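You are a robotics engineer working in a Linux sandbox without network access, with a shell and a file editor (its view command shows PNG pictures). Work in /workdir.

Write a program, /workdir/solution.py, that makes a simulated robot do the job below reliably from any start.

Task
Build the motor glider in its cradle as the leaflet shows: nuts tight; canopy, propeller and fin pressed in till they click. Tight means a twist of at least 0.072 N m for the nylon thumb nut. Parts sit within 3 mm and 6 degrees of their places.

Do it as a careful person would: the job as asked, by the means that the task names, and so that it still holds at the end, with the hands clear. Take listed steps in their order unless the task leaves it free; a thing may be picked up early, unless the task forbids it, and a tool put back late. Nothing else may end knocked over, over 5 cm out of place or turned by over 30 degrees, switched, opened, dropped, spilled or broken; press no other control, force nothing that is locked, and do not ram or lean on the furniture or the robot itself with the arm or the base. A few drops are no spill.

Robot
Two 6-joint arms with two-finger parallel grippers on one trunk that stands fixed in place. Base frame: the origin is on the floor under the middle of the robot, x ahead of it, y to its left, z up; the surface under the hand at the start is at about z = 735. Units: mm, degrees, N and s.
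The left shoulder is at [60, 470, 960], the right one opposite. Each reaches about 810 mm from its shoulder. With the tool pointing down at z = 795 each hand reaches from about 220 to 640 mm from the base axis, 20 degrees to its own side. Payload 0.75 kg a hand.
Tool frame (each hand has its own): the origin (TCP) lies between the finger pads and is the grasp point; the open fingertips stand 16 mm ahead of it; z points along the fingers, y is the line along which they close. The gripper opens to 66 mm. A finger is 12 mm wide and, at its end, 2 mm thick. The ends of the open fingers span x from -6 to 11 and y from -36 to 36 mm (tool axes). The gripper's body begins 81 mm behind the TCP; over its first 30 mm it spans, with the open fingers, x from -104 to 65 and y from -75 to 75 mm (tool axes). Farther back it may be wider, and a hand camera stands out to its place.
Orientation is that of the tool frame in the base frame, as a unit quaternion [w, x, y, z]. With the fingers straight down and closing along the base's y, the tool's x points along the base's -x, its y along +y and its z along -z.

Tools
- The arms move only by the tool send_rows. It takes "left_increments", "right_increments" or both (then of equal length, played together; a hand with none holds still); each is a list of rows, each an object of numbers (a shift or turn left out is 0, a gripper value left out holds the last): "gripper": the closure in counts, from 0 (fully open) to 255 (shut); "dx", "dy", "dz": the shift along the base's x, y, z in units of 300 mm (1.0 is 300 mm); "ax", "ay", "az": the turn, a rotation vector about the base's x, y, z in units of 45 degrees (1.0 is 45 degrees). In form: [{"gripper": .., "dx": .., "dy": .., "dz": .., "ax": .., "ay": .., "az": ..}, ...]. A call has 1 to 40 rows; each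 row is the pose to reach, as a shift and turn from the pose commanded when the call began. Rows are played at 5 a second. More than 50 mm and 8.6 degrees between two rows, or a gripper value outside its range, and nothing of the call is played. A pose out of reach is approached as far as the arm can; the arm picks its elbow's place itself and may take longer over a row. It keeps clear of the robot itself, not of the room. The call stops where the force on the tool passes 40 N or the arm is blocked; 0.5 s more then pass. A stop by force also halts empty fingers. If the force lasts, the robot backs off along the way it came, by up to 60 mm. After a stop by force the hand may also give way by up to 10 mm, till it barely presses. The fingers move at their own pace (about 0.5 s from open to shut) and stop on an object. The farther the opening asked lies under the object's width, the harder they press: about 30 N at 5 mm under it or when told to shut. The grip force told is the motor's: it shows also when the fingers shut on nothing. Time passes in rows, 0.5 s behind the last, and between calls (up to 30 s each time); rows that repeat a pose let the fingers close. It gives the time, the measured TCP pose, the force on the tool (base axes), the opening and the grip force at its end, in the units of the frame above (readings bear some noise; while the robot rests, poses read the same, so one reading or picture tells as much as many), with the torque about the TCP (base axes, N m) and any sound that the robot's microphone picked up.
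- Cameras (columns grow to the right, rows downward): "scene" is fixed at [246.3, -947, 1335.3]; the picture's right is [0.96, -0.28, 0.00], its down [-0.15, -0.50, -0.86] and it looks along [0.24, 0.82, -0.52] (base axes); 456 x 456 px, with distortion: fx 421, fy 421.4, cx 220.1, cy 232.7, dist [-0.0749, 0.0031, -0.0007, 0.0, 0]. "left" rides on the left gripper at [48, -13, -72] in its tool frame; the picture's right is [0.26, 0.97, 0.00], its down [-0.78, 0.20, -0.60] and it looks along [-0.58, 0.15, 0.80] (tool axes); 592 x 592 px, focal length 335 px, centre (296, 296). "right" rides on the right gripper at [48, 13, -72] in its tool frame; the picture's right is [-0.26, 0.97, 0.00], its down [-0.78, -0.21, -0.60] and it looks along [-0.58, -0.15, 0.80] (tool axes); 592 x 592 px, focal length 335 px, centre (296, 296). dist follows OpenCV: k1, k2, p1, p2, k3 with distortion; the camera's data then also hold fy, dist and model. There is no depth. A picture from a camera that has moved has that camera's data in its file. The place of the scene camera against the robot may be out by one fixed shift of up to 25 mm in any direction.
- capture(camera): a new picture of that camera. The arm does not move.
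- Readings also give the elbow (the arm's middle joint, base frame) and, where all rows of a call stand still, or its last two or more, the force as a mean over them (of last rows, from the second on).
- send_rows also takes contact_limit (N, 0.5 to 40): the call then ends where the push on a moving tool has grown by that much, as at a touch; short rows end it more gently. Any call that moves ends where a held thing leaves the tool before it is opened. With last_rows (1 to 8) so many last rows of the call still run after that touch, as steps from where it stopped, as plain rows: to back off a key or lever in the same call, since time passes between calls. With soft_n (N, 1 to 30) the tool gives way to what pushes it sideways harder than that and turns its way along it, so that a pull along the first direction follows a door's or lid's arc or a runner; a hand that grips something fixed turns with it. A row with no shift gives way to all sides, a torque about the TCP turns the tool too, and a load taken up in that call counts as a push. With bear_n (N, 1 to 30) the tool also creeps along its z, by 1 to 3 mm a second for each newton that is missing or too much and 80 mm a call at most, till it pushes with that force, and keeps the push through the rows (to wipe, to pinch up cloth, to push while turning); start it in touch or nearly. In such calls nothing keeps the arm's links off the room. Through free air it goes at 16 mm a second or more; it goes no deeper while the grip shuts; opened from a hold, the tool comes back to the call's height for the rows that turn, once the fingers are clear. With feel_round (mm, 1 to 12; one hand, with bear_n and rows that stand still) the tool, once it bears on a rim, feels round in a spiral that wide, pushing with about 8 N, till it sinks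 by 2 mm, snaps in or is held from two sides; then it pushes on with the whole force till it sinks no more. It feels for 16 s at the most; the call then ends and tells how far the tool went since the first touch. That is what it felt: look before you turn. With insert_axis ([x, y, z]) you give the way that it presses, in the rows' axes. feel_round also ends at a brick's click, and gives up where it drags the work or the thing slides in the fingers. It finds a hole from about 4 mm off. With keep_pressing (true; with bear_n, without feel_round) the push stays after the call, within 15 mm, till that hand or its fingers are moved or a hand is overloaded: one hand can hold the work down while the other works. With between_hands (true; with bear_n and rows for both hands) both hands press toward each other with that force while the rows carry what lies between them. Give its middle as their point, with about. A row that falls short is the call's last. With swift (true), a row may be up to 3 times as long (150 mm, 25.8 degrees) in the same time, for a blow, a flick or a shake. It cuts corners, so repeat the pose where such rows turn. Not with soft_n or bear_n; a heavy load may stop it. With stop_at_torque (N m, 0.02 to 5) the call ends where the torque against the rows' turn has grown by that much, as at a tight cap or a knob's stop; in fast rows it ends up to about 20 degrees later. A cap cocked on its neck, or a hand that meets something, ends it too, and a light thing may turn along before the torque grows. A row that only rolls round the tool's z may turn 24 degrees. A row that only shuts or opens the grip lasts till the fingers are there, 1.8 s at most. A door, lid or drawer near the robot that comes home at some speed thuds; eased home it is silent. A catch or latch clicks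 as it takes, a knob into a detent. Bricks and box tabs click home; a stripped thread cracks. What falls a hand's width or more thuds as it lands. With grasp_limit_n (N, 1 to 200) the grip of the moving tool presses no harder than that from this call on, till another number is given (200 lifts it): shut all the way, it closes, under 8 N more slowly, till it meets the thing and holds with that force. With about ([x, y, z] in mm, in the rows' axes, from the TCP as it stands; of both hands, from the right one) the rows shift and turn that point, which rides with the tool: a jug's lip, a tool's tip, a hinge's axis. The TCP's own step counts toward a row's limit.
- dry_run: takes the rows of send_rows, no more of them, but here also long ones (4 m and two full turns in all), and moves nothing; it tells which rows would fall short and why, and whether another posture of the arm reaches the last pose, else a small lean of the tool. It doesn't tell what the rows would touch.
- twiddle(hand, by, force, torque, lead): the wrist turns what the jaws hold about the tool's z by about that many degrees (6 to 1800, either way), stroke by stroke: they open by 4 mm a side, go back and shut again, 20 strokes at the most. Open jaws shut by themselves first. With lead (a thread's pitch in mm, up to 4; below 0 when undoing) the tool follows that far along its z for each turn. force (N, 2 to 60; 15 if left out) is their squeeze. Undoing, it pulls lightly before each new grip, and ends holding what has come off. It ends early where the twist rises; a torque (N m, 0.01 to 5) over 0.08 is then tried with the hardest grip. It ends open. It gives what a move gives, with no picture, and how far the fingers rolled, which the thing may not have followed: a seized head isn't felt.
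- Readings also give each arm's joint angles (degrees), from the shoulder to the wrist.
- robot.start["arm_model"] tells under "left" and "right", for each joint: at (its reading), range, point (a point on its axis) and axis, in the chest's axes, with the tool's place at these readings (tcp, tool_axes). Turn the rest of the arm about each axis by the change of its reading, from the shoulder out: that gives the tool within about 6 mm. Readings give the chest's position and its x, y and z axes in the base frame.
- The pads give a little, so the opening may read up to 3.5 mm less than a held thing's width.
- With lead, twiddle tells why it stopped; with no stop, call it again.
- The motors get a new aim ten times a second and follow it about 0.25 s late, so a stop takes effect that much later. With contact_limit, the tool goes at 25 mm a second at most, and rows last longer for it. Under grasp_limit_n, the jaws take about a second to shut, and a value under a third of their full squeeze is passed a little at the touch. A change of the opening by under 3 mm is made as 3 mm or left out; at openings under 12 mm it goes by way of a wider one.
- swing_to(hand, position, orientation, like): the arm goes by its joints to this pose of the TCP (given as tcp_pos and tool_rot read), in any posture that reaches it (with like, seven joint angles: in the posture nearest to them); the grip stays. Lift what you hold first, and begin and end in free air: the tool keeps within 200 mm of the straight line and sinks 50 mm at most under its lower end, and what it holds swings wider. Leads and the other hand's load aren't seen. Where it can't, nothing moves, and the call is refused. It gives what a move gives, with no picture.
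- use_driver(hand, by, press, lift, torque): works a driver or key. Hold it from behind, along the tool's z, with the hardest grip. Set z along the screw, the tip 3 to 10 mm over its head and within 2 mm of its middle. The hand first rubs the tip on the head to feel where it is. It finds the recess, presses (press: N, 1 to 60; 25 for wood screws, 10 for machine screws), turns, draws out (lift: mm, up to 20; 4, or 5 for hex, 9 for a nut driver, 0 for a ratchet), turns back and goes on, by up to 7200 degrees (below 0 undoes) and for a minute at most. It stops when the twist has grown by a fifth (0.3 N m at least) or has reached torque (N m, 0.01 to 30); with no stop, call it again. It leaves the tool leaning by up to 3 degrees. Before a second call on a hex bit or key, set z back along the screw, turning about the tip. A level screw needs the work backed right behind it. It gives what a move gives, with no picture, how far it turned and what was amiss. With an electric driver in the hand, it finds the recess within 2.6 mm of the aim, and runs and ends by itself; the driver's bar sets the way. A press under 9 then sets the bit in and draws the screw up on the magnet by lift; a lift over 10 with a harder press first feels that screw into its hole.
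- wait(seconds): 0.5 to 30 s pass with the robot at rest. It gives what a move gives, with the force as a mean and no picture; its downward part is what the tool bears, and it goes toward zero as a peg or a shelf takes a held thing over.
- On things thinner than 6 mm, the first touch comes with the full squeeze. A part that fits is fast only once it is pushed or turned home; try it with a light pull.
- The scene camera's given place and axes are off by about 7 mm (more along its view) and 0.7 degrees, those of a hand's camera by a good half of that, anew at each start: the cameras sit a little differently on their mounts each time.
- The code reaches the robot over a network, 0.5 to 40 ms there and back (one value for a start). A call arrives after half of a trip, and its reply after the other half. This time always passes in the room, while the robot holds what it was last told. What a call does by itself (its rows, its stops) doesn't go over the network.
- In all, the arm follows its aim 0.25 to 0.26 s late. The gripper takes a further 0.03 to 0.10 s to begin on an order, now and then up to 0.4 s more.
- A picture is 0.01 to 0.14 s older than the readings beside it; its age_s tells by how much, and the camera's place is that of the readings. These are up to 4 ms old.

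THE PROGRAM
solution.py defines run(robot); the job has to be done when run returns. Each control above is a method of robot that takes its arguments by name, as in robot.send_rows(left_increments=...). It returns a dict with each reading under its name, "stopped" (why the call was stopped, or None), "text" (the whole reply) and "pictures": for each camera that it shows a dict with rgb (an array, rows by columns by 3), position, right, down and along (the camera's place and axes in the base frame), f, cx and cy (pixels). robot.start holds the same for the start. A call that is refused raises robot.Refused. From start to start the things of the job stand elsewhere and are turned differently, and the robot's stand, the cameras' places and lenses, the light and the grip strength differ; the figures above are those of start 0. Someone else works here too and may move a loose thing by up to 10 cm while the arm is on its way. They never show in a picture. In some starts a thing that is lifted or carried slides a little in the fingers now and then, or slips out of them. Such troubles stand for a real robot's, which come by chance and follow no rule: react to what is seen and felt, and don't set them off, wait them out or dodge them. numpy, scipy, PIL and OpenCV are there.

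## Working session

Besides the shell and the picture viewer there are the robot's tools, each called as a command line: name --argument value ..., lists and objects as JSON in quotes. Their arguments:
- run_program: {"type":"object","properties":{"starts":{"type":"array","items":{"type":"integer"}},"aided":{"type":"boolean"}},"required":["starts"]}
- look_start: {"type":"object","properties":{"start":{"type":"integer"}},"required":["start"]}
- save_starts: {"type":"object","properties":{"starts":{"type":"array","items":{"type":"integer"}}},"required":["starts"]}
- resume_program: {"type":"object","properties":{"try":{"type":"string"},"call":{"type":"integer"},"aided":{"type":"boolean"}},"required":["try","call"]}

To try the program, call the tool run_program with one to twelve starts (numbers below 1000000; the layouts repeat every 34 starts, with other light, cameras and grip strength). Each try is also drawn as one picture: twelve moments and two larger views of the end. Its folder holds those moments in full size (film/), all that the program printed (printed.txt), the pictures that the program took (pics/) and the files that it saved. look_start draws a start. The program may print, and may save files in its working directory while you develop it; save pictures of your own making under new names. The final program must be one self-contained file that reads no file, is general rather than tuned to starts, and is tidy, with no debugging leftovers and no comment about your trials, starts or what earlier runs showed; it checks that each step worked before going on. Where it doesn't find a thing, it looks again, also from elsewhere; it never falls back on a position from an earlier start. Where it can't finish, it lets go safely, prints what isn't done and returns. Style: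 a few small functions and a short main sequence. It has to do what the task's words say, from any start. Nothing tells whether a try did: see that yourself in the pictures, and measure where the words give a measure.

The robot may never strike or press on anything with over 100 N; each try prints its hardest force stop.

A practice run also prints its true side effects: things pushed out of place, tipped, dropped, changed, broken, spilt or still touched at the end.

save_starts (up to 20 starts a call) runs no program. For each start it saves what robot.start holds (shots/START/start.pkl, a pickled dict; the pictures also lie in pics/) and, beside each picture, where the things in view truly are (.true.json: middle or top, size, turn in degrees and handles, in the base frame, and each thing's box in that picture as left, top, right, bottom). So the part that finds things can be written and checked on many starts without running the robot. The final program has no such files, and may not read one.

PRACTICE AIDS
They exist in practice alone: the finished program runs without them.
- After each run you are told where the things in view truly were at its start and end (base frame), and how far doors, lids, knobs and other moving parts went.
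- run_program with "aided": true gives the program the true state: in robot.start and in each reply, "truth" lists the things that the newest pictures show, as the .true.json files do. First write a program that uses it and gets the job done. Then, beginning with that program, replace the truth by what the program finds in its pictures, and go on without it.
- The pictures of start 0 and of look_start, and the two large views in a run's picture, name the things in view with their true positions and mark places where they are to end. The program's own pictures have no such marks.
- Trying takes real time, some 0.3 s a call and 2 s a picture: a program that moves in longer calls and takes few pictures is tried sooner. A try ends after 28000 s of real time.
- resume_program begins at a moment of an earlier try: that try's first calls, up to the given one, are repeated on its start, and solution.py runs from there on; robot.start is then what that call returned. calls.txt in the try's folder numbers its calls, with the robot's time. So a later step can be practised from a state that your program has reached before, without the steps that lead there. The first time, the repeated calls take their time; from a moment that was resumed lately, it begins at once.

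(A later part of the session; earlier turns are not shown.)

```bash
cd /workdir; cat src/h_job.py src/i_main.py
```

```text
from g_find import *  #DEV


# ---------------------------------------------------------------- taking and putting down

def rehearse(arm, goal, straight, way=Z):
    """Practises an approach short of its end, until the hand arrives on the mark."""
    for attempt in range(4):
        arm.close_in(goal, straight, way)
        miss = arm.miss(goal, apply(goal, PINCH))
        note('rehearsed', miss)  #DEV
        if norm(miss[:3]) < 2.5:
            break


def arrive(arm, goal, straight, way=Z):
    """Comes to a pose, again if the hand ends off the mark."""
    for attempt in range(6):
        arm.close_in(goal, straight, way)
        miss = arm.miss(goal, apply(goal, PINCH))
        note('arrived', miss, arm.force)  #DEV
        if norm(miss[:3]) < 1.6 + 0.4 * attempt:
            return
        if miss[:3] @ way > 3 and arm.force @ way > 7:
            break
    raise Trouble('the hand does not get there')


def approach(bench, arm, part, hold, gap):
    """Brings the open hand over a part and makes sure that the grip still suits how it lies; gives the height to come down from."""
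    tool = part.frame @ hold
    pinch, points = apply(tool, PINCH), apply(part.frame, part.cloud)
    rise = points[norm((points - pinch)[:, :2], axis=1) < 45, 2].max() - pinch[2] + 6
    rise = max(rise, bench.headroom(apply(tool, hand_cloud(gap)[0]), part))
    bench.travel(arm, pose((rise + 10) * Z) @ tool @ pose(-25 * Z), gap)
    view = arm.look()
    if not measure(bench, arm, view, part, part.frame) and len(view.samples(part.shape, part.frame, screens(bench, arm, part))[0]) > 20:
        part.lose(pinch)
        raise Trouble(f'the {part.name} is not where it was')
    if norm(between(tool, part.frame @ hold, pinch)) > 6 and not bench.opening(part, part.frame, hold, part.widths[part.grip], 1.5):
        raise Trouble(f'the {part.name} needs another grip')
    return rise


def take(bench, arm, part, hold, rise):
    """Grips a part with the tool at a pose in the part's frame; it lines up with the fingers in the grip planned."""
    width = part.widths[part.grip]
    rehearse(arm, pose((rise + 2) * Z) @ part.frame @ hold, min(rise, 18))
    measure(bench, arm, arm.look(), part, part.frame)
    arrive(arm, part.frame @ hold, rise)
    arm.grip(0, 7 if part.foam and width > 10 else 200)
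    arm.step([np.zeros(6)] * 2)
    arm.load, arm.hold, arm.width = part, inv(arm.tool) @ part.frame, width
    note('gripped', arm.gap, arm.squeeze, width, between(hold, inv(arm.hold))[:3], arm.force)  #DEV
    if not arm.holds():
        raise Trouble(f'the {part.name} was missed')
    arm.hold[1, 3] -= apply(arm.hold @ hold, PINCH)[1]
    skew = rotvec(inv(part.grips[part.grip]) @ hold)
    measure_load(bench, arm, arm.look(), spread(2, 1, 1, 2, 1, 3), np.linspace(skew, 0 * skew, 1 + round(norm(skew) / 6)))


def lift(bench, arm):
    """Raises the part just gripped clear of the things round it."""
    part, shift, start = arm.load, bench.way_out(arm), arm.tool
    part.source, part.frame = part.frame if apply(start, PINCH)[2] < 45 else part.source, None
    height = max(part.depth + 15, bench.headroom(apply(start, arm.cloud(arm.gap)) + shift))
    note('lift', shift, height)  #DEV
    for step in ([5 * Z, 5 * Z + shift] if shift.any() else []) + [height * Z + shift]:
        arm.glide(pose(step) @ start)


def release(bench, arm):
    """Opens the fingers, slowly where foam has to spring back, and draws them clear."""
    part = arm.load
    part.frame, arm.load = arm.tool @ arm.hold, None
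    gap = bench.opening(part, part.frame, inv(arm.hold), arm.width) or arm.width + 7
    if part.foam and arm.gap < arm.width - 4:
        arm.step([np.zeros(6)] * 12, np.linspace(arm.gap, arm.width + 3.5, 12))
    arm.grip(gap)
    arm.glide(pose(35 * Z) @ arm.tool)


def look_at_load(bench, arm, doubt):
    view = arm.look()
    if not arm.holds():
        raise Trouble(f'the {arm.load.name} has slipped out')
    measure_load(bench, arm, view, doubt)
    return view


def put_down(bench, arm, frame):
    """Sets the held part down on the board."""
    part = arm.load
    bench.travel(arm, pose(40 * Z) @ frame @ inv(arm.hold))
    look_at_load(bench, arm, spread(0.7, 0.3, 0.7, 0.3, 1, 0.3))
    goal = frame @ inv(arm.hold)
    rehearse(arm, pose(12 * Z) @ goal, 12)
    part.frame = frame
    arm.close_in(pose(-Z) @ goal, 12)
    arm.push(goal, -Z, frame[:3, 3], 2)
    arm.relax()
    release(bench, arm)
    part.frame = moved(frame, (part.frame - frame)[:3, 3] * (1, 1, 0))


def unload(bench, arm):
    """Puts the held part back in its holder or, if it has none or the grip doesn't suit that, on the handiest free place."""
    part = arm.load
    frames = np.array([part.source, *bench.lays(part, part.steady)[0]])
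    tools = frames @ inv(arm.hold)
    costs = strain(arm.joints_at(tools)) + 10 * tools[:, 2, 2] - 2 * frames[:, 2, 2]
    costs[0] += 4 if part.home is None or part.upset else -4
    suits = (frame for frame in frames[np.argsort(costs)[:40]] if bench.opening(part, frame, inv(arm.hold), arm.width, 2))
    put_down(bench, arm, next(suits, part.source))


# ---------------------------------------------------------------- seating

def seat_at(bench, part, height):
    return bench.fuselage @ pose(part.way * (part.thread + height)) @ part.seat


def holding(bench, arm, height):
    """The tool's pose with the held part that far out of its seat."""
    return seat_at(bench, arm.load, height) @ inv(arm.hold)


def offset(bench, arm):
    """How far the held part is out of its seat, and how far beside it."""
    shift = between(seat_at(bench, arm.load, 0), arm.tool @ arm.hold)[:3]
    return shift @ arm.load.way, shift - shift @ arm.load.way * arm.load.way


def check_load(bench, arm, slid, sunk):
    """Measures the held part and the glider from where the hand is."""
    view = look_at_load(bench, arm, spread(0.7, 0.3, 0.7, 0.5, 2, 0.3))
    measure_glider(bench, arm, view, seat_at(bench, arm.load, arm.load.depth)[:3, 3], slid, sunk)
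    note('offset', *offset(bench, arm), rotvec(arm.tool @ arm.hold @ inv(seat_at(bench, arm.load, 0))))  #DEV


def peephole(bench, arm):
    """A pose near the seat in which the held part hides little of it."""
    part, mouth, choices = arm.load, seat_at(bench, arm.load, arm.load.depth)[:3, 3], []
    for shift in ((0, 0, 25), (-30, 0, 25), (30, 0, 25), (0, -45, 30), (0, 45, 30), (0, 70, 25), (-65, 0, 25), (65, 0, 25)):
        tool = pose(shift) @ holding(bench, arm, part.depth + 5)
        view = View.planned(tool @ arm.mount)
        points, tangents, _ = view.samples(bench.glider, bench.fuselage, [(part.shape, tool @ arm.hold), (fingers(arm.gap), tool)])
        weights = 1 / (1 + (norm(apply(bench.fuselage, points) - mouth, axis=1) / 60) ** 2)
        free = room(bench.obstacles(), apply(tool @ arm.hold, part.cloud)) > 10
        choices.append((min(*(weights @ tangents[:, :2] ** 2), 12) - norm(shift) / 15 + 100 * free - min(strain(arm.joints_at(tool)), 50), tool))
    return max(choices, key=lambda choice: choice[0])[1]


def hover(bench, arm):
    """Measures the seat, and brings the held part in front of it."""
    part = arm.load
    bench.travel(arm, peephole(bench, arm))
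    check_load(bench, arm, 3, 0.3)
    tool = holding(bench, arm, part.depth if part.drops else 0 if part.clicks else 2)
    if room(bench.obstacles(), apply(tool, hand_cloud(arm.gap)[0])) < -2 or strain(arm.joints_at(tool), 6) == np.inf:
        part.shun()
        raise Trouble(f'the {part.name} sits badly in the fingers')
    rehearse(arm, holding(bench, arm, part.depth + 7), 12, part.way)
    check_load(bench, arm, 0.3, 0.3)


def tipped(bench, arm):
    """By how many degrees the held part is turned from its seat."""
    return norm(rotvec(inv(seat_at(bench, arm.load, 0)) @ arm.tool @ arm.hold)[:2 if arm.load.thread else 3])


def shove(bench, arm, height, force, allowance=(0, 0, 0)):
    """Pushes the held part to a height over its seat. A click is its own only if it is about there."""
    part = arm.load
    arm.push(pose(allowance) @ holding(bench, arm, height), -force * part.way, seat_at(bench, part, height)[:3, 3], 2)
    part.clicked |= bool(part.clicks and arm.clicked and offset(bench, arm)[0] < 6)


def follows(bench, arm, height):
    """Pushes the held part lightly to a height over its seat; tells whether it goes there without tipping in the fingers."""
    shove(bench, arm, height, 1)
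    check_load(bench, arm, 1, 2)
    return offset(bench, arm)[0] < height + 4.5 and tipped(bench, arm) < 9


def enter(bench, arm, dither):
    """Offers the held part to its seat and that much to either side; tells whether it went in instead of meeting the rim."""
    part, allowance = arm.load, np.zeros(3)
    past = min(7, 0.65 * part.depth)
    height = part.depth - past
    for side in (0, 1, -1):
        arm.close_in(pose(allowance + side * dither) @ holding(bench, arm, height), past + 11, part.way)
        out, aside = offset(bench, arm)
        note('peck', out - height, aside, arm.force)  #DEV
        aside -= side * dither
        allowance = aside * (1 - 1.2 / max(norm(aside), 2)) + (out - height) * part.way
        if out < height + 3 or side < 0:
            check_load(bench, arm, 1, 2)
            out, aside = offset(bench, arm)
            if tipped(bench, arm) > 7:
                break
            if out < height + past / 2 and norm(aside) < (2.5 if height < 10 else 1.7):
                return height < 10 or follows(bench, arm, height - 5)
    return False


def poise(bench, arm):
    """Brings the held part exactly over its seat, to drop in when it is let go; tells whether it is there."""
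    part, allowance = arm.load, np.zeros(3)
    for attempt in range(14):
        arm.close_in(pose(allowance) @ holding(bench, arm, part.depth + 0.5), 8)
        out, aside = offset(bench, arm)
        note('poise', out, aside, arm.force)  #DEV
        allowance = 0.4 * aside
        if norm(aside) < 0.5 + attempt / 25 and out < part.depth + 2:
            return True
    return False


def press(bench, arm):
    """Pushes the held part home, lightly or harder and harder until it clicks; tells whether it got there."""
    part, allowance = arm.load, np.zeros(3)
    for force in np.arange(0.3, 11 if part.name == 'canopy' else 21, 2.5) if part.clicks else [2]:
        shove(bench, arm, 0, force, allowance)
        out, aside = offset(bench, arm)
        allowance -= 0.7 * aside
        note('push', force, out, aside, arm.force)  #DEV
        if part.clicked or norm(aside) > 5:
            break
    arm.relax()
    return part.clicked or (part.way @ Z and out < 2.5)


def fingertip(point, lean, azimuth=0):
    """The pose of the shut fingers at a point, leaning away from the robot."""
    turn = rot(azimuth * Z) @ rot((180 - lean) * Y)
    return pose(point - turn @ PINCH, turn)


def touch(bench, arm, tool):
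    """Brings the shut fingers down to a pose."""
    bench.travel(arm, pose(40 * Z) @ tool, 0)
    arm.look()
    rehearse(arm, pose(15 * Z) @ tool, 10)
    arm.close_in(tool, 15)


def handiest(bench, point, rather_left=0):
    """The arm that comes down on a point most upright, the left one being allowed that much more lean, and its pose there."""
    choices = []
    for arm, lean, skew in itertools.product(bench.arms, range(0, 36, 2), (0, -25, 25)):
        tool = fingertip(point, lean, arm.joints_at(fingertip(point, 0))[0] + skew)
        cost = lean + abs(skew) / 5 + 2 * strain(arm.joints_at(pose(20 * Z) @ tool))
        choices.append((cost - rather_left * (arm.side == 'left'), arm, tool))
    return min(choices, key=lambda choice: choice[0])[1:]


def tamp(bench, part):
    """Presses on top of a part that lies in its seat, until it clicks if it is one that does; gives the arm."""
    crown = apply(seat_at(bench, part, 0), part.crown)
    arm, tool = handiest(bench, crown)
    touch(bench, arm, pose(Z) @ tool)
    for force in np.arange(4, 17, 2.5) if part.clicks else [4]:
        arm.push(tool, -force * Z, crown, 2)
        part.clicked |= arm.clicked
        note('tamp', force, arm.miss(tool, crown)[:3], arm.force)  #DEV
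        if arm.clicked or norm(arm.miss(tool, crown)[:2]) > 6:
            break
    withdraw(arm)
    arm.grip(66)
    return arm


def withdraw(arm):
    arm.relax()
    arm.glide(pose(40 * Z) @ arm.tool)


def slide_back(bench):
    """Draws the glider back against the stop behind its tail, by its front stud."""
    stud = np.array([0, STUDS[0], 94.5])
    arm, tool = handiest(bench, apply(bench.fuselage, stud))
    bench.travel(arm, pose(30 * Z) @ tool, 30)
    measure_glider(bench, arm, arm.look(), apply(tool, PINCH), 3, 0.3)
    point, slid = apply(bench.fuselage, stud), bench.fuselage[1, 3]
    if slid > 1.5:
        tool = pose(point - apply(tool, PINCH)) @ tool
        rehearse(arm, pose(14 * Z) @ tool, 12)
        arrive(arm, tool, 14)
        arm.grip(0, 8)
        arm.push(pose(-slid * Y) @ arm.tool, -2 * Y, point, 8)
        arm.relax()
        arm.grip(30)
        arm.glide(pose(35 * Z) @ arm.tool)
        bench.fuselage = FUSELAGE_HOME
        measure_glider(bench, arm, arm.look(), point, 6, 0.3)
        note('slid back', slid, bench.fuselage[:3, 3])  #DEV


# ---------------------------------------------------------------- the board

HANDY, NEAREST, LONGEST_PULL = 430, 385, 150
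MIDDLE_POST = [((-13, 0, 38), 20, 40)]
END_HOLDERS = [((-10, 379, 3), 20, 10), ((-13, 145, 38), 20, 40)], [((-25, -285, 3), 32, 10), ((96, -385, 3), 30, 20)]


def take_hold(bench, arm, handles):
    """Grips the first free one of some fixtures of the board, each a point with a width and a lean; tells whether it has."""
    for point, width, lean in handles:
        tool, (cloud, slack) = fingertip(np.array(point), lean), hand_cloud(width + 20)
        way = -tool[:3, 2]
        if room(bench.obstacles()[1:], apply(tool, cloud), slack) > 1:
            bench.travel(arm, pose(50 * way + 15 * Z) @ tool, width + 20)
            arm.look()
            rehearse(arm, pose(25 * way) @ tool, 12, way)
            arrive(arm, tool, 25, way)
            arm.grip(0)
            note('handle', arm.side, arm.gap, arm.miss(tool, point))  #DEV
            if abs(arm.gap - width) < 4:
                return True
            arm.glide(pose(45 * way) @ arm.tool, width + 20)
    return False


def haul(bench, arms, stroke, force):
    """Slides the board with the hands that hold it, each giving that force along x, and finds it again."""
    starts, rows = [arm.tool for arm in arms], {}
    shares = (1 - np.cos(np.pi * np.clip(np.arange(-4, 36) / 28, 0, 1))) / 2
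    efforts = np.interp(np.arange(40), (-1, 4, 32, 37), (0, force, force, 0))
    for arm, start in zip(arms, starts):
        path = [pose(share * stroke) @ start for share in shares]
        aims = [arm.pushing(tool, effort * X, apply(tool, PINCH)) for tool, effort in zip(path, efforts)]
        rows[arm.side + '_increments'] = as_rows([between(tool_for(arm.joints), tool_for(aim)) for aim in aims])
    reply = bench.robot.send_rows(**rows)
    for arm in arms:
        arm.read(reply)
    shift = np.mean([(arm.tool - start)[:3, 3] for arm, start in zip(arms, starts)], 0) * (1, 1, 0)
    note('stroke', [between(start, arm.tool) for arm, start in zip(arms, starts)], arms[0].force)  #DEV
    for arm in bench.arms:
        arm.board_moved(shift)
    for arm in arms:
        arm.grip(arm.gap + 20)
        arm.glide(pose(-45 * arm.tool[:3, 2] + 10 * Z) @ arm.tool)
    for part in bench.parts:
        if part.frame is not None and apply(part.frame, part.cloud)[:, 2].min() < -3:
            part.lose(part.frame[:3, 3] - shift)
    bench.park(*arms[1:])
    for arm in bench.arms:
        find_bearings(bench, arm, 1)
    note('board', [arm.board[:3, 3] for arm in bench.arms], [heading(arm.board) for arm in bench.arms])  #DEV


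def draw_board(bench, distance):
    """Draws the board nearer by the cradle's middle post; tells whether it has come."""
    arm, before = max(bench.arms, key=lambda arm: arm.joints_at(fingertip(MIDDLE_POST[0][0], 40))[2]), bench.board_distance()
    for attempt in range(3):
        if bench.board_distance() > distance + 16 + 18 * (distance == HANDY) and take_hold(bench, arm, MIDDLE_POST):
            haul(bench, [arm], (distance - bench.board_distance()) * (X - 0.1 * np.sign(arm.shoulder[1]) * Y), -11)
    return bench.board_distance() < before - 8


def return_board(bench):
    """Pushes the board back to where it stood, by the holders near its ends."""
    for attempt in range(3):
        stroke = (bench.board_home - bench.board_place()) * (1, 1, 0)
        if norm(stroke) < 20:
            return
        bench.park(*bench.arms)
        arms = [arm for arm, handles in zip(bench.arms, END_HOLDERS) if take_hold(bench, arm, handles)]
        if arms:
            haul(bench, arms, stroke, 12 * unit(stroke)[0] / len(arms))
    raise Trouble('the board is not back in its place')


def hold_board(bench, arm):
    """Presses the board down with the shut fingers, so that it stays put under a push from the side."""
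    cloud, slack = hand_cloud(0)
    tools = [fingertip(point, lean) for point in corners(np.arange(-30, 91, 15), np.arange(-390, -239, 15), [0]) for lean in (0, 10, 20)]
    for tool in sorted(tools, key=lambda tool: strain(arm.joints_at(tool)) + 5 * tool[2, 2]):
        if room(bench.things(), apply(tool, cloud), slack) > 15:
            touch(bench, arm, tool)
            arm.push(tool, -25 * Z, apply(tool, PINCH))
            return


# ---------------------------------------------------------------- the nuts

def about_tool(arm, turns):
    """Rows that roll the tool about its own z."""
    return np.outer(turns, np.r_[0, 0, 0, tool_for(arm.joints)[:3, 2]])


def roll(arm, turns, gaps):
    """Opens the fingers and rolls the wrist through some angles, with a gap for each; gives the reason of a stop."""
    return arm.rows(about_tool(arm, np.r_[np.linspace(arm.joints[5], turns[0], 4), turns] - arm.joints[5]), 4 * [22] + gaps)


def straddle(bench, nut):
    """Brings the open fingertips down round a nut on its stud; gives the arm.

    Strokes draw the glider away from the arm's shoulder, and from the left that is against the stop behind its tail.
    """
    arm, tool = handiest(bench, seat_at(bench, nut, 3)[:3, 3], 40)
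    bench.travel(arm, pose(30 * Z) @ tool, 24)
    inspect(bench, nut, arm)
    if not entered(bench, nut):
        raise Trouble('the nut is not on its stud')
    tool = pose((nut.frame[:3, 3] - apply(tool, PINCH - 0.4 * X)) * (1, 1, 0)) @ tool
    bench.travel(arm, pose(30 * Z) @ tool, 24)
    rehearse(arm, pose(14 * Z) @ tool, 12)
    arrive(arm, tool, 14)
    note('straddle', arm.side, angle(arm.tool[:3, 2], -Z), misfit(bench, nut), bench.fuselage[:3, 3])  #DEV
    return arm


def twist(arm, middle, **options):
    """Gives the nut one firm stroke; tells whether it has held out against the torque at which that was to stop."""
    roll(arm, 2 * [middle - 20], 2 * [10])
    stopped = arm.rows(about_tool(arm, np.arange(5, 41, 5)), 10, **options)
    note('twist', options, 'torque' in stopped, arm.joints[5] - middle, -arm.moment @ tool_for(arm.joints)[:3, 2], arm.gap, arm.squeeze)  #DEV
    return 'torque' in stopped and 12.5 < arm.gap < 19


def run_down(arm, middle, height):
    """Spins a nut down from a height with light strokes, half a millimetre a batch; tells whether it has come to a stop."""
    stroke = np.linspace(-34, 34, 4)
    for batch in range(int(2 * max(height, 0)) + 6):
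        if batch > 2 * height - 1 and twist(arm, middle, stop_at_torque=0.09):
            return True
        stopped = roll(arm, middle + np.tile(np.r_[-stroke, stroke], 5)[4:], (5 * (4 * [22] + 4 * [13]))[4:])
        note('strokes', arm.gap, arm.squeeze, apply(arm.tool, PINCH), arm.force)  #DEV
        if stopped or not 13.5 < arm.gap < 23:
            break
    return False


def clamp(arm, middle):
    """Twists a nut until it has twice held out against twice the torque asked for; tells whether it has.

    A stop turns the wrist back a little, so the last stroke runs to its end.
    """
    stops = 0
    for _ in range(8):
        stops += twist(arm, middle, stop_at_torque=0.14)
        if stops == 2 or not 12.5 < arm.gap < 19:
            break
    twist(arm, middle)
    return stops == 2


def tighten(bench, nut):
    """Runs a nut down until it stops, clamps it with a fresh grip and makes sure that it lies on the wing."""
    clamps = 0
    for attempt in range(10):
        arm, tight = straddle(bench, nut), False
        middle = arm.joints[5]
        if clamps:
            tight, clamps = clamp(arm, middle), clamps - 1
        elif run_down(arm, middle, misfit(bench, nut)[0]):
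            clamps = 2
        arm.grip(24)
        roll(arm, [middle], [24])
        arm.glide(pose(35 * Z) @ arm.tool)
        if tight:
            inspect(bench, nut, arm)
            if is_home(bench, nut):
                return
    raise Trouble('the nut does not get tight')
from h_job import *  #DEV


# ---------------------------------------------------------------- the job

def plan_carry(bench, part, aside):
    """Finds a part and a way to carry it; if there is none, draws the board nearer or lets the fingers graze things."""
    while True:
        search(bench, [part])
        if plan := bench.plan(part, aside):
            return plan
        nearer = max(bench.board_distance() - 45, NEAREST, bench.board_home[0] - LONGEST_PULL)
        if nearer > bench.board_distance() - 16 or not draw_board(bench, nearer):
            break
    if plan := bench.plan(part, aside, 2.5) or bench.plan(part, aside, 5):
        return plan
    part.lose(part.frame[:3, 3])
    raise Trouble(f'the {part.name} cannot be reached')


def carry(bench, part, aside=False):
    """Picks a part up. Gives the arm if its grip suits the seat; else puts the part where it can be taken better."""
    arm, part.grip, part.frame, hold, gap, goal, last = plan_carry(bench, part, aside)
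    note('PLAN', part.name, arm.side, part.grip, last, angle((part.frame @ hold)[:3, 2], -Z), angle((goal @ part.grips[part.grip])[:3, 2], -Z), goal[:3, 3])  #DEV
    rise = approach(bench, arm, part, hold, gap)
    try:
        take(bench, arm, part, hold, rise)
    except Trouble:
        part.shun()
        raise
    lift(bench, arm)
    if last and not aside:
        part.seat = pose(part.seat[:3, 3], (inv(bench.fuselage) @ goal)[:3, :3])
        return arm
    put_down(bench, arm, goal)
    return None


def keep_in_reach(bench, nut):
    """Moves a nut aside if the wing would be in the way of taking it."""
    for attempt in range(3):
        search(bench, [nut])
        if not bench.stays_in_reach(nut):
            carry(bench, nut, True)


def let_go(bench, arm):
    """Leaves the held part at its seat, and looks how it lies unless it has clicked."""
    part = arm.load
    release(bench, arm)
    if bench.other(arm).aim is not None:
        withdraw(bench.other(arm))
        bench.fuselage = FUSELAGE_HOME
    if not part.clicked:
        inspect(bench, part, arm)


def seat(bench, part):
    """Fetches a part and puts it in its seat."""
    arm = next(filter(None, (carry(bench, part) for _ in range(4))), None)
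    if arm is None:
        raise Trouble(f'no good grip on the {part.name}')
    if not part.way @ Z:
        hold_board(bench, bench.other(arm))
    across = np.cross(part.way, X)
    for dither in (0 * X, 0 * X) if part.drops else 1.2 * np.array([0 * X, 0 * X, X, across, 0 * X]):
        hover(bench, arm)
        note('CP', 'over%d' % bench.parts.index(part))  #DEV
        if poise(bench, arm) if part.drops else enter(bench, arm, dither) and (part.thread or press(bench, arm)):
            return let_go(bench, arm)
        arm.relax()
        arm.glide(pose((part.depth + 10) * part.way) @ arm.tool)
    part.shun()
    raise Trouble(f'the {part.name} does not go in')


def push_home(bench, part):
    """Presses a part that is in its seat all the way in."""
    if part.crown is not None:
        inspect(bench, part, tamp(bench, part))
    else:
        arm, part.grip, part.frame, hold, gap, *_ = plan_carry(bench, part, False)
        if not part.way @ Z:
            hold_board(bench, bench.other(arm))
        take(bench, arm, part, hold, approach(bench, arm, part, hold, gap))
        press(bench, arm)
        let_go(bench, arm)
    part.clicked |= part.clicks and is_flush(bench, part)


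def install(bench, part):
    """Builds one part in, and makes sure of it."""
    search(bench, [part])
    if part.stuck or not (part.clicked or entered(bench, part)):
        part.stuck = False
        seat(bench, part)
    if part.thread and entered(bench, part):
        note('CP', 'on%d' % bench.parts.index(part))  #DEV
        tighten(bench, part)
    elif entered(bench, part) and not is_home(bench, part):
        push_home(bench, part)
        part.stuck = not is_home(bench, part)
    if not is_home(bench, part):
        part.lose(seat_at(bench, part, 0)[:3, 3], True)
        raise Trouble(f'the {part.name} does not sit right')
    bench.set_done(part, True)
    note('CP', 'done%d' % bench.parts.index(part))  #DEV


def recheck(bench, part):
    """Looks at a part that was built in, presses it if it is one that clicks, and takes it off the list if it is not home."""
    bench.set_done(part, False)
    part.frame, part.clicked = bench.fuselage @ part.seat, False
    try:
        inspect(bench, part)
        if part.clicks and entered(bench, part):
            push_home(bench, part)
    finally:
        part.clicked |= bool(part.clicks and entered(bench, part) and misfit(bench, part)[0] < 3)
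        bench.set_done(part, is_home(bench, part))


def secure(bench, slack):
    """Presses the parts that click again while one was heard to pop out, and draws the glider back if it has slid that far."""
    for name in ('canopy', 'fin', 'propeller'):
        for part in bench.parts:
            if part.name == name and part.done and bench.unsnapped() > 0:
                recheck(bench, part)
    if bench.fuselage[1, 3] > slack:
        slide_back(bench)


def recover(bench):
    """Gets both hands empty and clear after something has gone wrong."""
    for arm in sorted(bench.arms, key=lambda arm: arm.load is not None):
        arm.relax()
        part, pinch = arm.load, apply(arm.tool, PINCH)
        if part is not None and (part.clicked or arm.holds() and (part.frame is not None or bench.upset > 3)):
            release(bench, arm)
        elif part is not None and arm.holds():
            arm.glide(pose((part.depth + 10) * part.way + 10 * Z) @ arm.tool)
            unload(bench, arm)
            if part.home is None:
                part.lose(part.frame[:3, 3], True)
        elif part is not None or pinch[2] < 130:
            arm.load = None
            arm.grip(min(max(arm.gap, arm.width if part else 0) + 8, 66))
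            arm.glide(pose(45 * Z) @ arm.tool)
            if part is not None:
                part.lose(pinch, True)


def persist(bench, tries, task, *arguments):
    """Does a task, again after each mishap; tells whether it got done."""
    for attempt in range(tries):
        try:
            if bench.upset:
                recover(bench)
            bench.upset = 0
            task(bench, *arguments)
            return True
        except Exception as trouble:
            print(f'{task.__name__}: {trouble}')
            note('TROUBLE', task.__name__, trouble if isinstance(trouble, Trouble) else __import__('traceback').format_exc())  #DEV
            bench.upset += 1
    return False


def build(bench):
    """Builds the parts in, in the leaflet's order, as far as that works."""
    while (part := next((part for part in bench.parts if not part.done), None)) and part.tries < 12:
        before, part.tries = bench.parts[bench.parts.index(part) - 1], part.tries + 1
        if part.name == 'propeller' and part.tries == 1:
            for nut in bench.parts[-2:]:
                persist(bench, 3, keep_in_reach, nut)
        if part.tries % 4 == 3 and before.done and not before.clicks:
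            persist(bench, 1, recheck, before)
        else:
            persist(bench, 1, install, part)
        persist(bench, 1, secure, 7)


def park_both(bench):
    bench.park(*bench.arms)


def run(robot):
    bench = Bench(robot)
    if persist(bench, 3, wake):
        persist(bench, 3, draw_board, HANDY)
        note('CP', 'pulled')  #DEV
        persist(bench, 1, search, bench.parts)
        note('CP', 'found')  #DEV
        build(bench)
        if not persist(bench, 3, return_board):
            print('Not done: putting the board back')
        persist(bench, 2, secure, 2)
    persist(bench, 3, park_both)
    missing = [part.name for part in bench.parts if not part.done] + ['a click that has popped out'] * (bench.unsnapped() > 0)
    print(f"Not done: {', '.join(missing)}" if missing else 'The glider is built.')
```

```bash
cd /workdir; cat dev/harness.py dev/x14.py dev/build.py dev/lg dev/seg; ls dev
```

```text
import sys,os,pickle,time,re
sys.path[:0]=['/workdir/src','/workdir/dev']
import numpy as np
np.set_printoptions(precision=2,suppress=True,linewidth=200)
import a_geom,d_arm,f_plan
from a_geom import *
S=dict(n=0,t=0,truth={},views=0,bench=None,tag='')
def fmt(a): return '%.2f'%a if isinstance(a,(float,np.floating)) else re.sub(r'\s+',' ',str(a))
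def say(*a):
    if a[0]=='CP': return checkpoint(a[1])
    with open('log.txt','a') as f: f.write('%d %.0fs v%d '%(S['n'],S['t'],S['views']-1)+' '.join(map(fmt,a))+'\n')
    if a[0]=='TROUBLE' and 'Traceback' in str(a[-1]): print(a[-1]);checkpoint('crash');raise Stop()
a_geom.HOOKS[:]=[say]
class Stop(BaseException): pass
class Logged:
    def __init__(s,r): s.r=r;s.start=r.start;s.Refused=r.Refused;s.keep(r.start)
    def keep(s,r):
        for t in r.get('truth') or []:
            old=[u for u in S['truth'].get(t['name'],[]) if norm(np.subtract(u['centre'],t['centre']))>15]
            S['truth'][t['name']]=([t]+old)[:2 if 'nut' in t['name'] or 'servo' in t['name'] else 1]
    def __getattr__(s,name):
        def call(**k):
            if S['t']>S.get('limit',1e9) or os.path.exists('/workdir/STOP') or os.path.exists('STOP'): raise Stop()
            r=getattr(s.r,name)(**k);S['n']+=1;S['t']=r.get('time',S['t']);s.keep(r)
            extra={a:b for a,b in r.items() if not a.startswith(('left','right','chest','time','text','stopped','pictures','truth','stops so','taken'))}
            if r.get('stopped') or extra: say('!!',r.get('stopped') or '',extra)
            if name!='capture':
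                with open('calls.pkl','ab') as f: pickle.dump((S['n'],name,k,{a:b for a,b in r.items() if a not in('pictures','truth')}),f)
            return r
        return call
if not hasattr(d_arm.Arm,'look0'):
    d_arm.Arm.look0=d_arm.Arm.look
if not hasattr(d_arm.Arm,'calibrate0'): d_arm.Arm.calibrate0=d_arm.Arm.calibrate
def calibrate(self,camera,doubt):
    new=between(self.camera_at(self.errors),camera);self.calibrate0(camera,doubt);say('look',self.side[0],'new',new,'res',between(self.camera_at(self.errors),camera))
d_arm.Arm.calibrate=calibrate
def look(self,picture=None,landmarks=None):
    picture=picture or self.capture();v=self.look0(picture,landmarks);B=S['bench']
    if not self.located: say('look',self.side[0],'no grid')
    dump(B,'v%03d.pkl'%S['views'],dict(pic=picture,camera=v.camera,side=self.side,truth=dict(S['truth'])));S['views']+=1
    return v
d_arm.Arm.look=look
def state(B):
    return dict(fuselage=B.fuselage,parts=[{k:v for k,v in p.__dict__.items() if k in('frame','done','seat','lost_at','source','clicked','stuck','upset','tries')} for p in B.parts],
      arms=[{k:(B.parts.index(v) if k=='load' and v is not None else v) for k,v in a.__dict__.items() if k not in('robot','finger_views')} for a in B.arms],extra={k:v for k,v in B.__dict__.items() if k not in('arms','parts','fuselage','robot','glider')})
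def dump(B,name,more={}):
    pickle.dump(dict(state=state(B),n=S['n'],**more),open(name,'wb'))
def restore(st,robot=None):
    B=f_plan.Bench.__new__(f_plan.Bench);B.parts=f_plan.kit();B.fuselage=st['fuselage'];B.upset=False;B.arms=[];B.sounds={};B.__dict__.update(st.get('extra',{}))
    for p,d in zip(B.parts,st['parts']): p.__dict__.update({k:v for k,v in d.items() if k!='seat' or 'seat2' in st.get('extra',{})})
    for d in st['arms']:
        a=d_arm.Arm.__new__(d_arm.Arm);a.aim=None;a.mounted=True;a.finger_views=5*[0];a.__dict__.update(d);a.sounds=B.sounds;a.robot=robot
        if a.load is not None: a.load=B.parts[a.load]
        if len(a.errors)==18:
            a.errors=np.r_[a.errors,np.zeros(6)];P=np.zeros((24,24));P[:18,:18]=a.error_doubt*4;P[18:,18:]=d_arm.SCATTER;a.error_doubt=P;a.looked_from=a.joints;a.ready=a.located=True
        B.arms.append(a)
    B.robot=robot;B.glider=f_plan.assembled([p for p in B.parts if p.done])
    return B
def checkpoint(name): say('CHECKPOINT',name,S['n']);dump(S['bench'],'cp_%s.pkl'%name)
def begin(robot,resume=None,n=None):
    R=Logged(robot)
    if resume:
        d=pickle.load(open(resume,'rb'));B=restore(d['state'],R);S['n']=n or d['n']
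        for a in B.arms:
            if a.side+'_tcp_pos' in robot.start: a.read(robot.start)
    else: B=f_plan.Bench(R)
    B.seat2=1;S['bench']=B;return R,B
def board():
    t=S['truth']['blue project board'][0];return pose((*t['centre'][:2],747),(0,0,(t['yaw']+180)%180-90))
def from_truth(B,only=None):
    b=inv(board())
    for name in('battery','receiver','servo','canopy','nut'):
        P=[p for p in B.parts if p.name==name and not p.done and (only is None or p is only)];T=[t for n,l in S['truth'].items() if name in n for t in l if t['centre'][2]<790]
        for p,t in zip(P,T): p.frame=b@pose((*t['centre'][:2],t['foot_top_z'][0]),(0,0,t['yaw']+90))
def truth(name):
    b=inv(board());return [(apply(b,t['centre']),t['yaw']+90+heading(b),t['tilt'],np.array(t['foot_top_z'])-747) for n,l in S['truth'].items() if name in n for t in l]
def start_no(): return int(os.getcwd().split('start')[-1])
from harness import *
import i_main
def run(robot):
    R,B=begin(robot);S['limit']=1700;t0=time.time()
    i_main.Bench=lambda robot:B
    try: i_main.run(R)
    except Stop: say('STOPPED');print('STOPPED', [p.name for p in B.parts if not p.done])
    print('cpu %.0f real %.0f sim %.0f'%(time.process_time(),time.time()-t0,S['t']))
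"""Joins src into one file without the #DEV lines."""
import glob,re,sys
out=[]
for f in sorted(glob.glob('/workdir/src/[a-i]_*.py')):
    out.append(''.join(l for l in open(f) if '#DEV' not in l).strip('\n'))
s='\n\n\n'.join(out)+'\n'
s=re.sub(r'\n{4,}','\n\n\n',s)
open(sys.argv[1] if len(sys.argv)>1 else '/workdir/final.py','w').write(s);print(s.count('\n'),'lines')
#!/bin/bash
# usage: lg RUNPREFIX_start [from-line] ; prints the log without look lines
d=$(ls -d /workdir/runs/$1* | head -1); grep -v ' look . new' $d/log.txt | grep -v -E ' (spare|mount|fingers|try) ' | cut -d' ' -f1,3- | sed 's/array//g; s/np.float64//g' | tail -n ${2:-200} | cut -c1-${W:-150}
#!/bin/bash
# usage: seg RUN_start fromcall tocall [exclude-regex]
awk -v a=$2 -v b=$3 '$1>=a && $1<=b' /workdir/runs/$1/log.txt | grep -v ' look . new' | grep -v -E " (fingers|try|hint|rehearsed|${4:-zzz}) " | cut -d' ' -f1,3- | sed 's/array//g; s/np.float64//g; s/; the commanded pose is now the measured one//' | cut -c1-${W:-140}
C006.pkl
G006.pkl
arm0.py
ba.py
base0.py
bt.py
build.py
c1.py
cal_f.py
cal_fus.py
cal_parts.py
calls.py
cl.py
cls.py
col.py
cv.py
dv.py
e1.py
e2.py
e3.py
e4.py
e5.py
e6.py
e7.py
ed.py
em.py
em2.py
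ev.py
evm.py
fb.py
fr.py
fr2.py
ft.py
gl.py
grid0.py
gy.py
harness.py
hit.py
hm.py
hu.py
hv.py
jumps.py
kin.py
ld.py
leans.py
lg
log.txt
m7.py
meas.py
miss.py
mkviews.py
ml.py
mont.py
mv.py
names.py
pk.py
pk2.py
pr.py
pr2.py
rec.py
rp.py
sag.py
seg
sg.py
sim.py
so.py
startviews.pkl
sv.py
t1.py
t2.py
t3.py
t4.py
t5.py
t6.py
t7.py
t8.py
t9.py
t_grid.py
te.py
tg.py
tl.py
tn.py
tn2.py
tp.py
why.py
x1.py
x10.py
x11.py
x12.py
x13.py
x14.py
x15.py
x16.py
x17.py
x2.py
x3.py
x4.py
x5.py
x6.py
x7.py
x8.py
x9.py
zg.py
zoom.py
zv.py
```

```bash
cd /workdir; W=150 dev/seg 052_start243 380 657 | head -150
```

```text
380 v104 measure nut [(38, 38)] [ 0.04 0.13 0.02 0.01 -0. 0.46]
383 v105 measure nut [(60, 62)] [-0.04 0.03 0.04 -0. 0.01 0.49]
384 v105 arrived [-1.74 -2.02 -4.22 -0.39 0.73 -0.33] [-3.2 -1.7 0.1]
385 v105 arrived [ 0.31 1.69 1.14 -0.09 -0.13 0.35] [ 0.1 -0.1 1.1]
386 v105 arrived [ 1.47 0.81 2.27 0.45 -0.37 -0.2 ] [0.6 0.4 0.7]
387 v105 arrived [-0.84 -0.56 -1.89 -0.12 0.23 -0.02] [-0.3 0.2 0.7]
389 v105 gripped 14.70 32.90 15.50 [ 0.55 -0.46 -2.48] [0.6 1.3 5.3]
390 v106 load nut [(46, 46)] [ 0.01 0.17 -0.83 0.19 -0.21 -0.11]
390 v106 lift [0. 0. 0.] 24
393 v107 load nut [(47, 49)] [ 0.07 0.02 -0.08 0.03 -0.76 -0.01]
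393 v107 glider [(183, 231)] [-0.21 -1.28 -0. 0.03 -0.27 0.2 ]
393 v107 offset 44.43 [-26.89 -1.09 0. ] [-1.92 3.45 -0.4 ]
396 v108 load nut [(44, 49), (40, 53)] [-0.04 -0.03 0.04 0.01 -0.4 -0. ]
396 v108 glider [(131, 193)] [-0.22 -1.29 -0.03 0.01 -0.23 0.18]
396 v108 offset 12.82 [ 1.21 -0.66 0. ] [ 0.52 -0.59 0.06]
396 v108 CHECKPOINT over9 396
397 v108 peck 2.23 [-0.66 0.42 0. ] [0.5 1.3 1.4]
398 v109 load nut [(46, 49)] [-0.11 0.02 0.13 0.06 -0.04 -0.01]
398 v109 glider [(104, 156)] [-0.32 -1.2 -0.21 -0.06 -0.08 0.15]
398 v109 offset 4.72 [-0.61 0.5 0. ] [ 0.24 -0.46 0.07]
401 v110 glider [(133, 207)] [-0.21 -1.18 -0.17 -0.03 -0.19 0.19]
401 v110 seated nut (9, 64) (60, 64) [-0.08 0.41 4.57 0.12 -1. -0.83]
401 v110 CHECKPOINT on9 401
404 v111 glider [(143, 196)] [-0.14 -1.32 0.04 0.01 0.18 0.06]
404 v111 seated nut (43, 48) (57, 58) [ 0.09 0.91 4.08 -1.62 -0.92 0.49]
410 v111 arrived [ 0.91 -0.26 1.67 -0.36 0.06 -0.02] [ 0.7 -1. 0.4]
411 v111 arrived [-2.72 1.01 -1.72 0.21 0.4 0.01] [-1. 0.6 0. ]
412 v111 arrived [ 1.12 -0.1 0.73 -0.11 -0.21 -0.02] [ 0.9 -0.5 0.3]
412 v111 straddle left 0.24 [4.1 0.8 1.86] [14.6 -1.3 0.03]
413 v111 strokes 15.40 9.20 [15.39 50.45 89.44] [ 0.3 -1.6 5.2]
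414 v111 strokes 14.70 3.50 [16.02 48.42 89.56] [ 3. -1.6 4.1]
415 v111 strokes 14.70 4.30 [15.96 50.14 90.26] [ 2.5 -3. 5.2]
416 v111 strokes 14.70 4.70 [16.04 49.89 90.52] [ 2.1 -2.3 5.9]
417 v111 strokes 15.40 7.60 [15.53 50.06 91.25] [-1.1 1.4 2.5]
418 v111 strokes 14.70 5.80 [15.85 49.48 90.99] [ 2.2 -0.7 3.8]
419 v111 strokes 14.40 6.60 [15.94 50.39 88.69] [ 2.8 -3.3 4.3]
420 v111 strokes 14.70 6.60 [16.37 49.29 92.35] [0.2 0.4 4.1]
422 v111 twist {'stop_at_torque': 0.09} False 19.71 0.02 14.10 18.50
423 v111 strokes 15.40 8.00 [15.42 48.99 92.16] [0.5 0.3 1.8]
425 v111 !! stopped in row 2 (left hand): the torque grew by the amount asked {}
425 v111 twist {'stop_at_torque': 0.09} True -18.19 -0.02 14.40 18.00
430 v112 glider [(124, 190)] [-0.2 -0.86 -0.42 0.03 1. 0.45]
430 v112 seated nut (59, 60) (59, 60) [ 0.02 0.29 -0.13 -0.14 -0.31 -0.02]
434 v112 arrived [-0.8 -0.62 1.66 0.04 0.1 -0.26] [ 1.2 -1.8 0.6]
435 v112 arrived [ 0.55 -0.94 0.93 -0.13 -0.21 -0.02] [ 0.5 -0.6 0.2]
435 v112 straddle left 0.24 [-0.13 0.28 0.34] [13.45 -0.82 -0.43]
437 v112 !! stopped in row 7 (left hand): the torque grew by the amount asked {}
437 v112 twist {'stop_at_torque': 0.14} True 5.38 -0.06 14.40 18.00
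439 v112 !! stopped in row 7 (left hand): the torque grew by the amount asked {}
439 v112 twist {'stop_at_torque': 0.14} True 5.74 -0.04 14.40 17.50
441 v112 twist {} False 18.57 0.16 15.00 19.10
445 v113 glider [(127, 206)] [ 0.08 0.24 -0.46 0.04 1.08 0.42]
445 v113 seated nut (36, 36) (47, 47) [-0.16 0.26 -0.09 -0.21 -0.1 0.02]
445 v113 CHECKPOINT done9 445
445 v113 PLAN nut left 43 True 30.00 29.05 [15.3 6.24 88.51]
447 v114 measure nut [(32, 34), (32, 34)] [-0.04 -0.09 -0.01 0.01 0.02 -0.58]
451 v115 measure nut [(30, 32), (31, 32)] [ 0.01 0.08 -0. 0.01 0.01 0.01]
452 v115 arrived [-5.16 3.19 -2.79 0.28 0.88 -0.25] [-2.8 1.8 0.3]
453 v115 arrived [ 1.65 -1.61 0.27 -0.24 -0.24 -0.26] [-3. 1.5 1.8]
454 v115 arrived [ 1.67 -0.63 3.51 0.02 -0.59 0.14] [-0.5 -0.1 1.1]
455 v115 arrived [-0.72 -0.55 -0.3 -0.02 0.25 -0.23] [0. 1. 1.5]
457 v115 gripped 14.10 33.70 15.50 [ 0.99 0.33 -0.85] [ 0.5 -0.5 3.4]
458 v116 load nut [(32, 41), (30, 42)] [ 0.53 -0.12 -0. 0.16 -0. -0.57]
458 v116 lift [ 12. -12. 0.] 66
464 v117 load nut [(36, 41), (36, 42)] [ 0.03 0.07 -0.04 -0.02 0.14 -0.01]
464 v117 glider [(86, 411), (85, 410)] [-0.14 -1.67 0.11 -0.01 -0.25 -0.08]
464 v117 offset 46.11 [3.77 1.42 0. ] [-0.39 2.03 -0.48]
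467 v118 load nut [(37, 41), (36, 42)] [ 0.06 -0. -0.17 -0.02 0.16 -0.01]
467 v118 glider [(74, 324), (84, 324)] [-0.39 -2.6 0.08 -0.01 0.29 -0.01]
467 v118 offset 13.92 [0.11 1.72 0. ] [-0.17 -0.08 0.3 ]
467 v118 CHECKPOINT over10 467
468 v118 peck 0.47 [-0.69 -0.78 0. ] [-1.4 1.8 2.3]
469 v119 load nut [(34, 41), (37, 42)] [ 0.03 -0.03 -0.18 -0.01 -0.17 -0.01]
469 v119 glider [(134, 287), (138, 289)] [-0.67 -0.77 2.35 -0.53 0.27 -0.12]
469 v119 offset 3.15 [-0.59 -1.1 0. ] [ 0.19 -0.07 -0.36]
472 v120 glider [(94, 372), (88, 368), (158, 371)] [-0.63 -0.24 1.77 -0.15 -1.19 -1.37]
472 v120 seated nut (23, 55) (40, 56) [-2.92 -0.5 7.52 -2.08 -5.41 0.4 ]
472 v120 CHECKPOINT on10 472
475 v121 glider [(17, 195), (56, 202)] [-3.18 1.75 -2.1 -0.04 -0.56 0.28]
475 v121 seated nut (5, 53) (55, 59) [ -4.79 -0.89 3.87 -2.9 -14.17 0.08]
479 v121 arrived [ 0.05 0.54 0.93 -0.26 -0.07 -0.32] [ 0.9 -0.6 0.5]
479 v121 straddle left 10.25 [ 4.63 3.25 14.47] [13.66 0.3 -0.48]
480 v121 strokes 13.80 0.50 [10.23 5.3 89.02] [-0.2 -0.3 0.7]
481 v121 strokes 13.10 0.00 [ 9.59 3.45 86.72] [ 0.2 -2.2 2.3]
486 v122 glider [(137, 182), (137, 183)] [ 0.05 2.59 0.04 0. -0.02 0.46]
486 v122 seated nut (2, 60) (10, 55) [ -2.03 -5.8 5.6 -2.43 -12.52 0.02]
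489 v123 glider [(227, 315)] [ 0.08 2.75 -0.29 -0. -0.09 0.55]
489 v123 seated nut (3, 38) (3, 37) [ 0.03 0.08 0.01 -0. 0. 0.01]
491 v124 glider [(277, 379)] [-0.08 1.91 0.07 0.06 -1.12 -0.14]
491 v124 seated nut (0, 40) (0, 40) [0. 0. 0. 0. 0. 0.]
491 v124 TROUBLE install the nut is not seen in its seat
495 v125 hunt nut 0.00 0.00 0 True [22.02 5.06 73.22] [ 0.93 -0.34 -0.16]
495 v125 hunt nut 0.00 0.00 0 True [13.25 3.23 74.73] [ 0.04 -0.14 -0.99]
495 v125 hunt nut 0.00 0.00 0 True [19.12 23.49 77.49] [-0.03 0.03 1. ]
495 v125 hunt nut 0.00 0.00 0 True [24.27 16. 74.82] [ 0.88 -0.45 0.12]
495 v125 hunt nut 0.00 0.00 0 True [18.46 1.8 75. ] [-0.02 0.51 0.86]
495 v125 hunt nut 0.00 0.00 0 True [17.21 7.16 74.66] [-0.05 0.34 -0.94]
495 v125 hunt nut -0.93 0.06 0 False [15. 7.91 95.12] [0.02 0.01 1. ]
495 v125 hunt nut -0.93 0.00 0 False [ 15. 7.91 100.62] [0.02 0.01 1. ]
495 v125 hunt nut -0.97 0.00 0 False [ 15. 7.91 106.12] [0.02 0.01 1. ]
495 v125 hunt nut -0.87 0.02 0 False [15. 7.91 97.92] [ 0.44 -0.73 0.53]
495 v125 hunt nut -1.02 0.04 0 False [15. 7.91 97.92] [0.74 0.43 0.51]
495 v125 hunt nut -0.90 0.00 0 False [15. 7.91 97.92] [ 0.24 -0.38 0.89]
495 v125 hunt nut -0.94 0.04 0 False [15. 7.91 97.92] [0.41 0.24 0.88]
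495 v125 hunt nut -0.92 0.00 0 False [15. 7.91 97.92] [-0.21 0.4 0.89]
495 v125 hunt nut -0.83 0.02 0 False [15. 7.91 97.92] [-0.38 -0.22 0.9 ]
495 v125 hunt nut -1.01 0.00 0 False [15. 7.91 97.92] [-0.42 0.74 0.53]
495 v125 hunt nut -0.78 0.00 0 False [15. 7.91 97.92] [-0.73 -0.42 0.54]
498 v126 hunt nut 0.00 0.00 0 True [26.04 7.96 75.63] [ 0.41 0.87 -0.27]
498 v126 hunt nut 0.00 0.00 0 True [15.33 12.19 72.14] [-0.9 -0.4 0.16]
498 v126 hunt nut 0.00 0.00 0 True [14.93 1.71 74.16] [-0.01 0.11 0.99]
498 v126 hunt nut 0.00 0.00 0 True [25.12 17.78 74.7 ] [-0.18 -0.98 -0.12]
498 v126 hunt nut 0.00 0.00 0 True [14.32 13.81 73.26] [-0.12 0.13 0.98]
498 v126 hunt nut 0.00 0.00 0 True [12.5 9.51 75.85] [-0.22 -0.09 0.97]
498 v126 hunt nut -0.89 0.10 0 False [15. 7.91 95.12] [0.02 0.01 1. ]
498 v126 hunt nut -0.97 0.08 0 False [ 15. 7.91 100.62] [0.02 0.01 1. ]
498 v126 hunt nut -1.01 0.01 0 False [ 15. 7.91 106.12] [0.02 0.01 1. ]
498 v126 hunt nut -0.87 0.08 0 False [15. 7.91 97.92] [ 0.44 -0.73 0.53]
498 v126 hunt nut -0.99 0.09 0 False [15. 7.91 97.92] [0.74 0.43 0.51]
498 v126 hunt nut -0.88 0.06 0 False [15. 7.91 97.92] [ 0.24 -0.38 0.89]
498 v126 hunt nut -0.97 0.07 0 False [15. 7.91 97.92] [0.41 0.24 0.88]
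498 v126 hunt nut -0.93 0.13 0 False [15. 7.91 97.92] [-0.21 0.4 0.89]
498 v126 hunt nut -0.81 0.06 0 False [15. 7.91 97.92] [-0.38 -0.22 0.9 ]
498 v126 hunt nut -0.87 0.05 0 False [15. 7.91 97.92] [-0.42 0.74 0.53]
498 v126 hunt nut -0.81 0.06 0 False [15. 7.91 97.92] [-0.73 -0.42 0.54]
501 v127 hunt nut 0.25 0.42 0 False [-159. 165.21 105.75] [0.44 0.02 0.9 ]
501 v127 hunt nut 0.25 0.40 0 False [-160.92 179.27 100.61] [-0.56 -0.33 -0.76]
501 v127 hunt nut 0.25 0.41 0 False [-160.41 173.37 102.54] [-0.11 0.51 0.85]
501 v127 hunt nut 0.25 0.30 0 False [-161.21 170.45 103.4 ] [-0.06 0.63 0.78]
501 v127 hunt nut 0.25 0.38 0 False [-158.67 163.82 106.36] [0.42 0.01 0.91]
501 v127 hunt nut 0.25 0.36 0 False [-160.97 171.45 103.73] [-0.55 -0.16 -0.82]
501 v127 hunt nut -0.86 0.08 0 False [15. 7.91 95.12] [0.02 0.01 1. ]
501 v127 hunt nut -0.96 0.06 0 False [ 15. 7.91 100.62] [0.02 0.01 1. ]
501 v127 hunt nut -0.98 0.01 0 False [ 15. 7.91 106.12] [0.02 0.01 1. ]
501 v127 hunt nut -0.87 0.07 0 False [15. 7.91 97.92] [ 0.44 -0.73 0.53]
501 v127 hunt nut -1.00 0.07 0 False [15. 7.91 97.92] [0.74 0.43 0.51]
501 v127 hunt nut -0.83 0.05 0 False [15. 7.91 97.92] [ 0.24 -0.38 0.89]
501 v127 hunt nut -0.94 0.05 0 False [15. 7.91 97.92] [0.41 0.24 0.88]
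501 v127 hunt nut -0.92 0.10 0 False [15. 7.91 97.92] [-0.21 0.4 0.89]
501 v127 hunt nut -0.82 0.05 0 False [15. 7.91 97.92] [-0.38 -0.22 0.9 ]
501 v127 hunt nut -0.85 0.03 0 False [15. 7.91 97.92] [-0.42 0.74 0.53]
501 v127 hunt nut -0.78 0.04 0 False [15. 7.91 97.92] [-0.73 -0.42 0.54]
503 v128 hunt nut 0.31 0.54 0 True [ 66.91 -42.97 9.17] [-0.56 0.36 -0.75]
503 v128 hunt nut 0.29 0.61 0 True [ 67.03 -45.02 10.16] [ 0.08 -0.84 0.53]
503 v128 hunt nut 0.30 0.69 1 True [ 66.57 -45.52 10.01] [-0.91 0.4 0.1 ]
503 v128 hunt nut 0.29 0.68 1 True [ 66.56 -45.69 9.83] [ 0.95 -0.18 0.24]
503 v128 hunt nut 0.29 0.59 0 True [ 66.59 -44.02 8.39] [-0.01 0.99 -0.1 ]
503 v128 hunt nut 0.29 0.61 0 True [ 66.42 -43.97 8.17] [ 0.05 0.99 -0.14]
503 v128 hunt nut -0.86 0.07 0 False [15. 7.91 95.12] [0.02 0.01 1. ]
503 v128 hunt nut -0.95 0.05 0 False [ 15. 7.91 100.62] [0.02 0.01 1. ]
```

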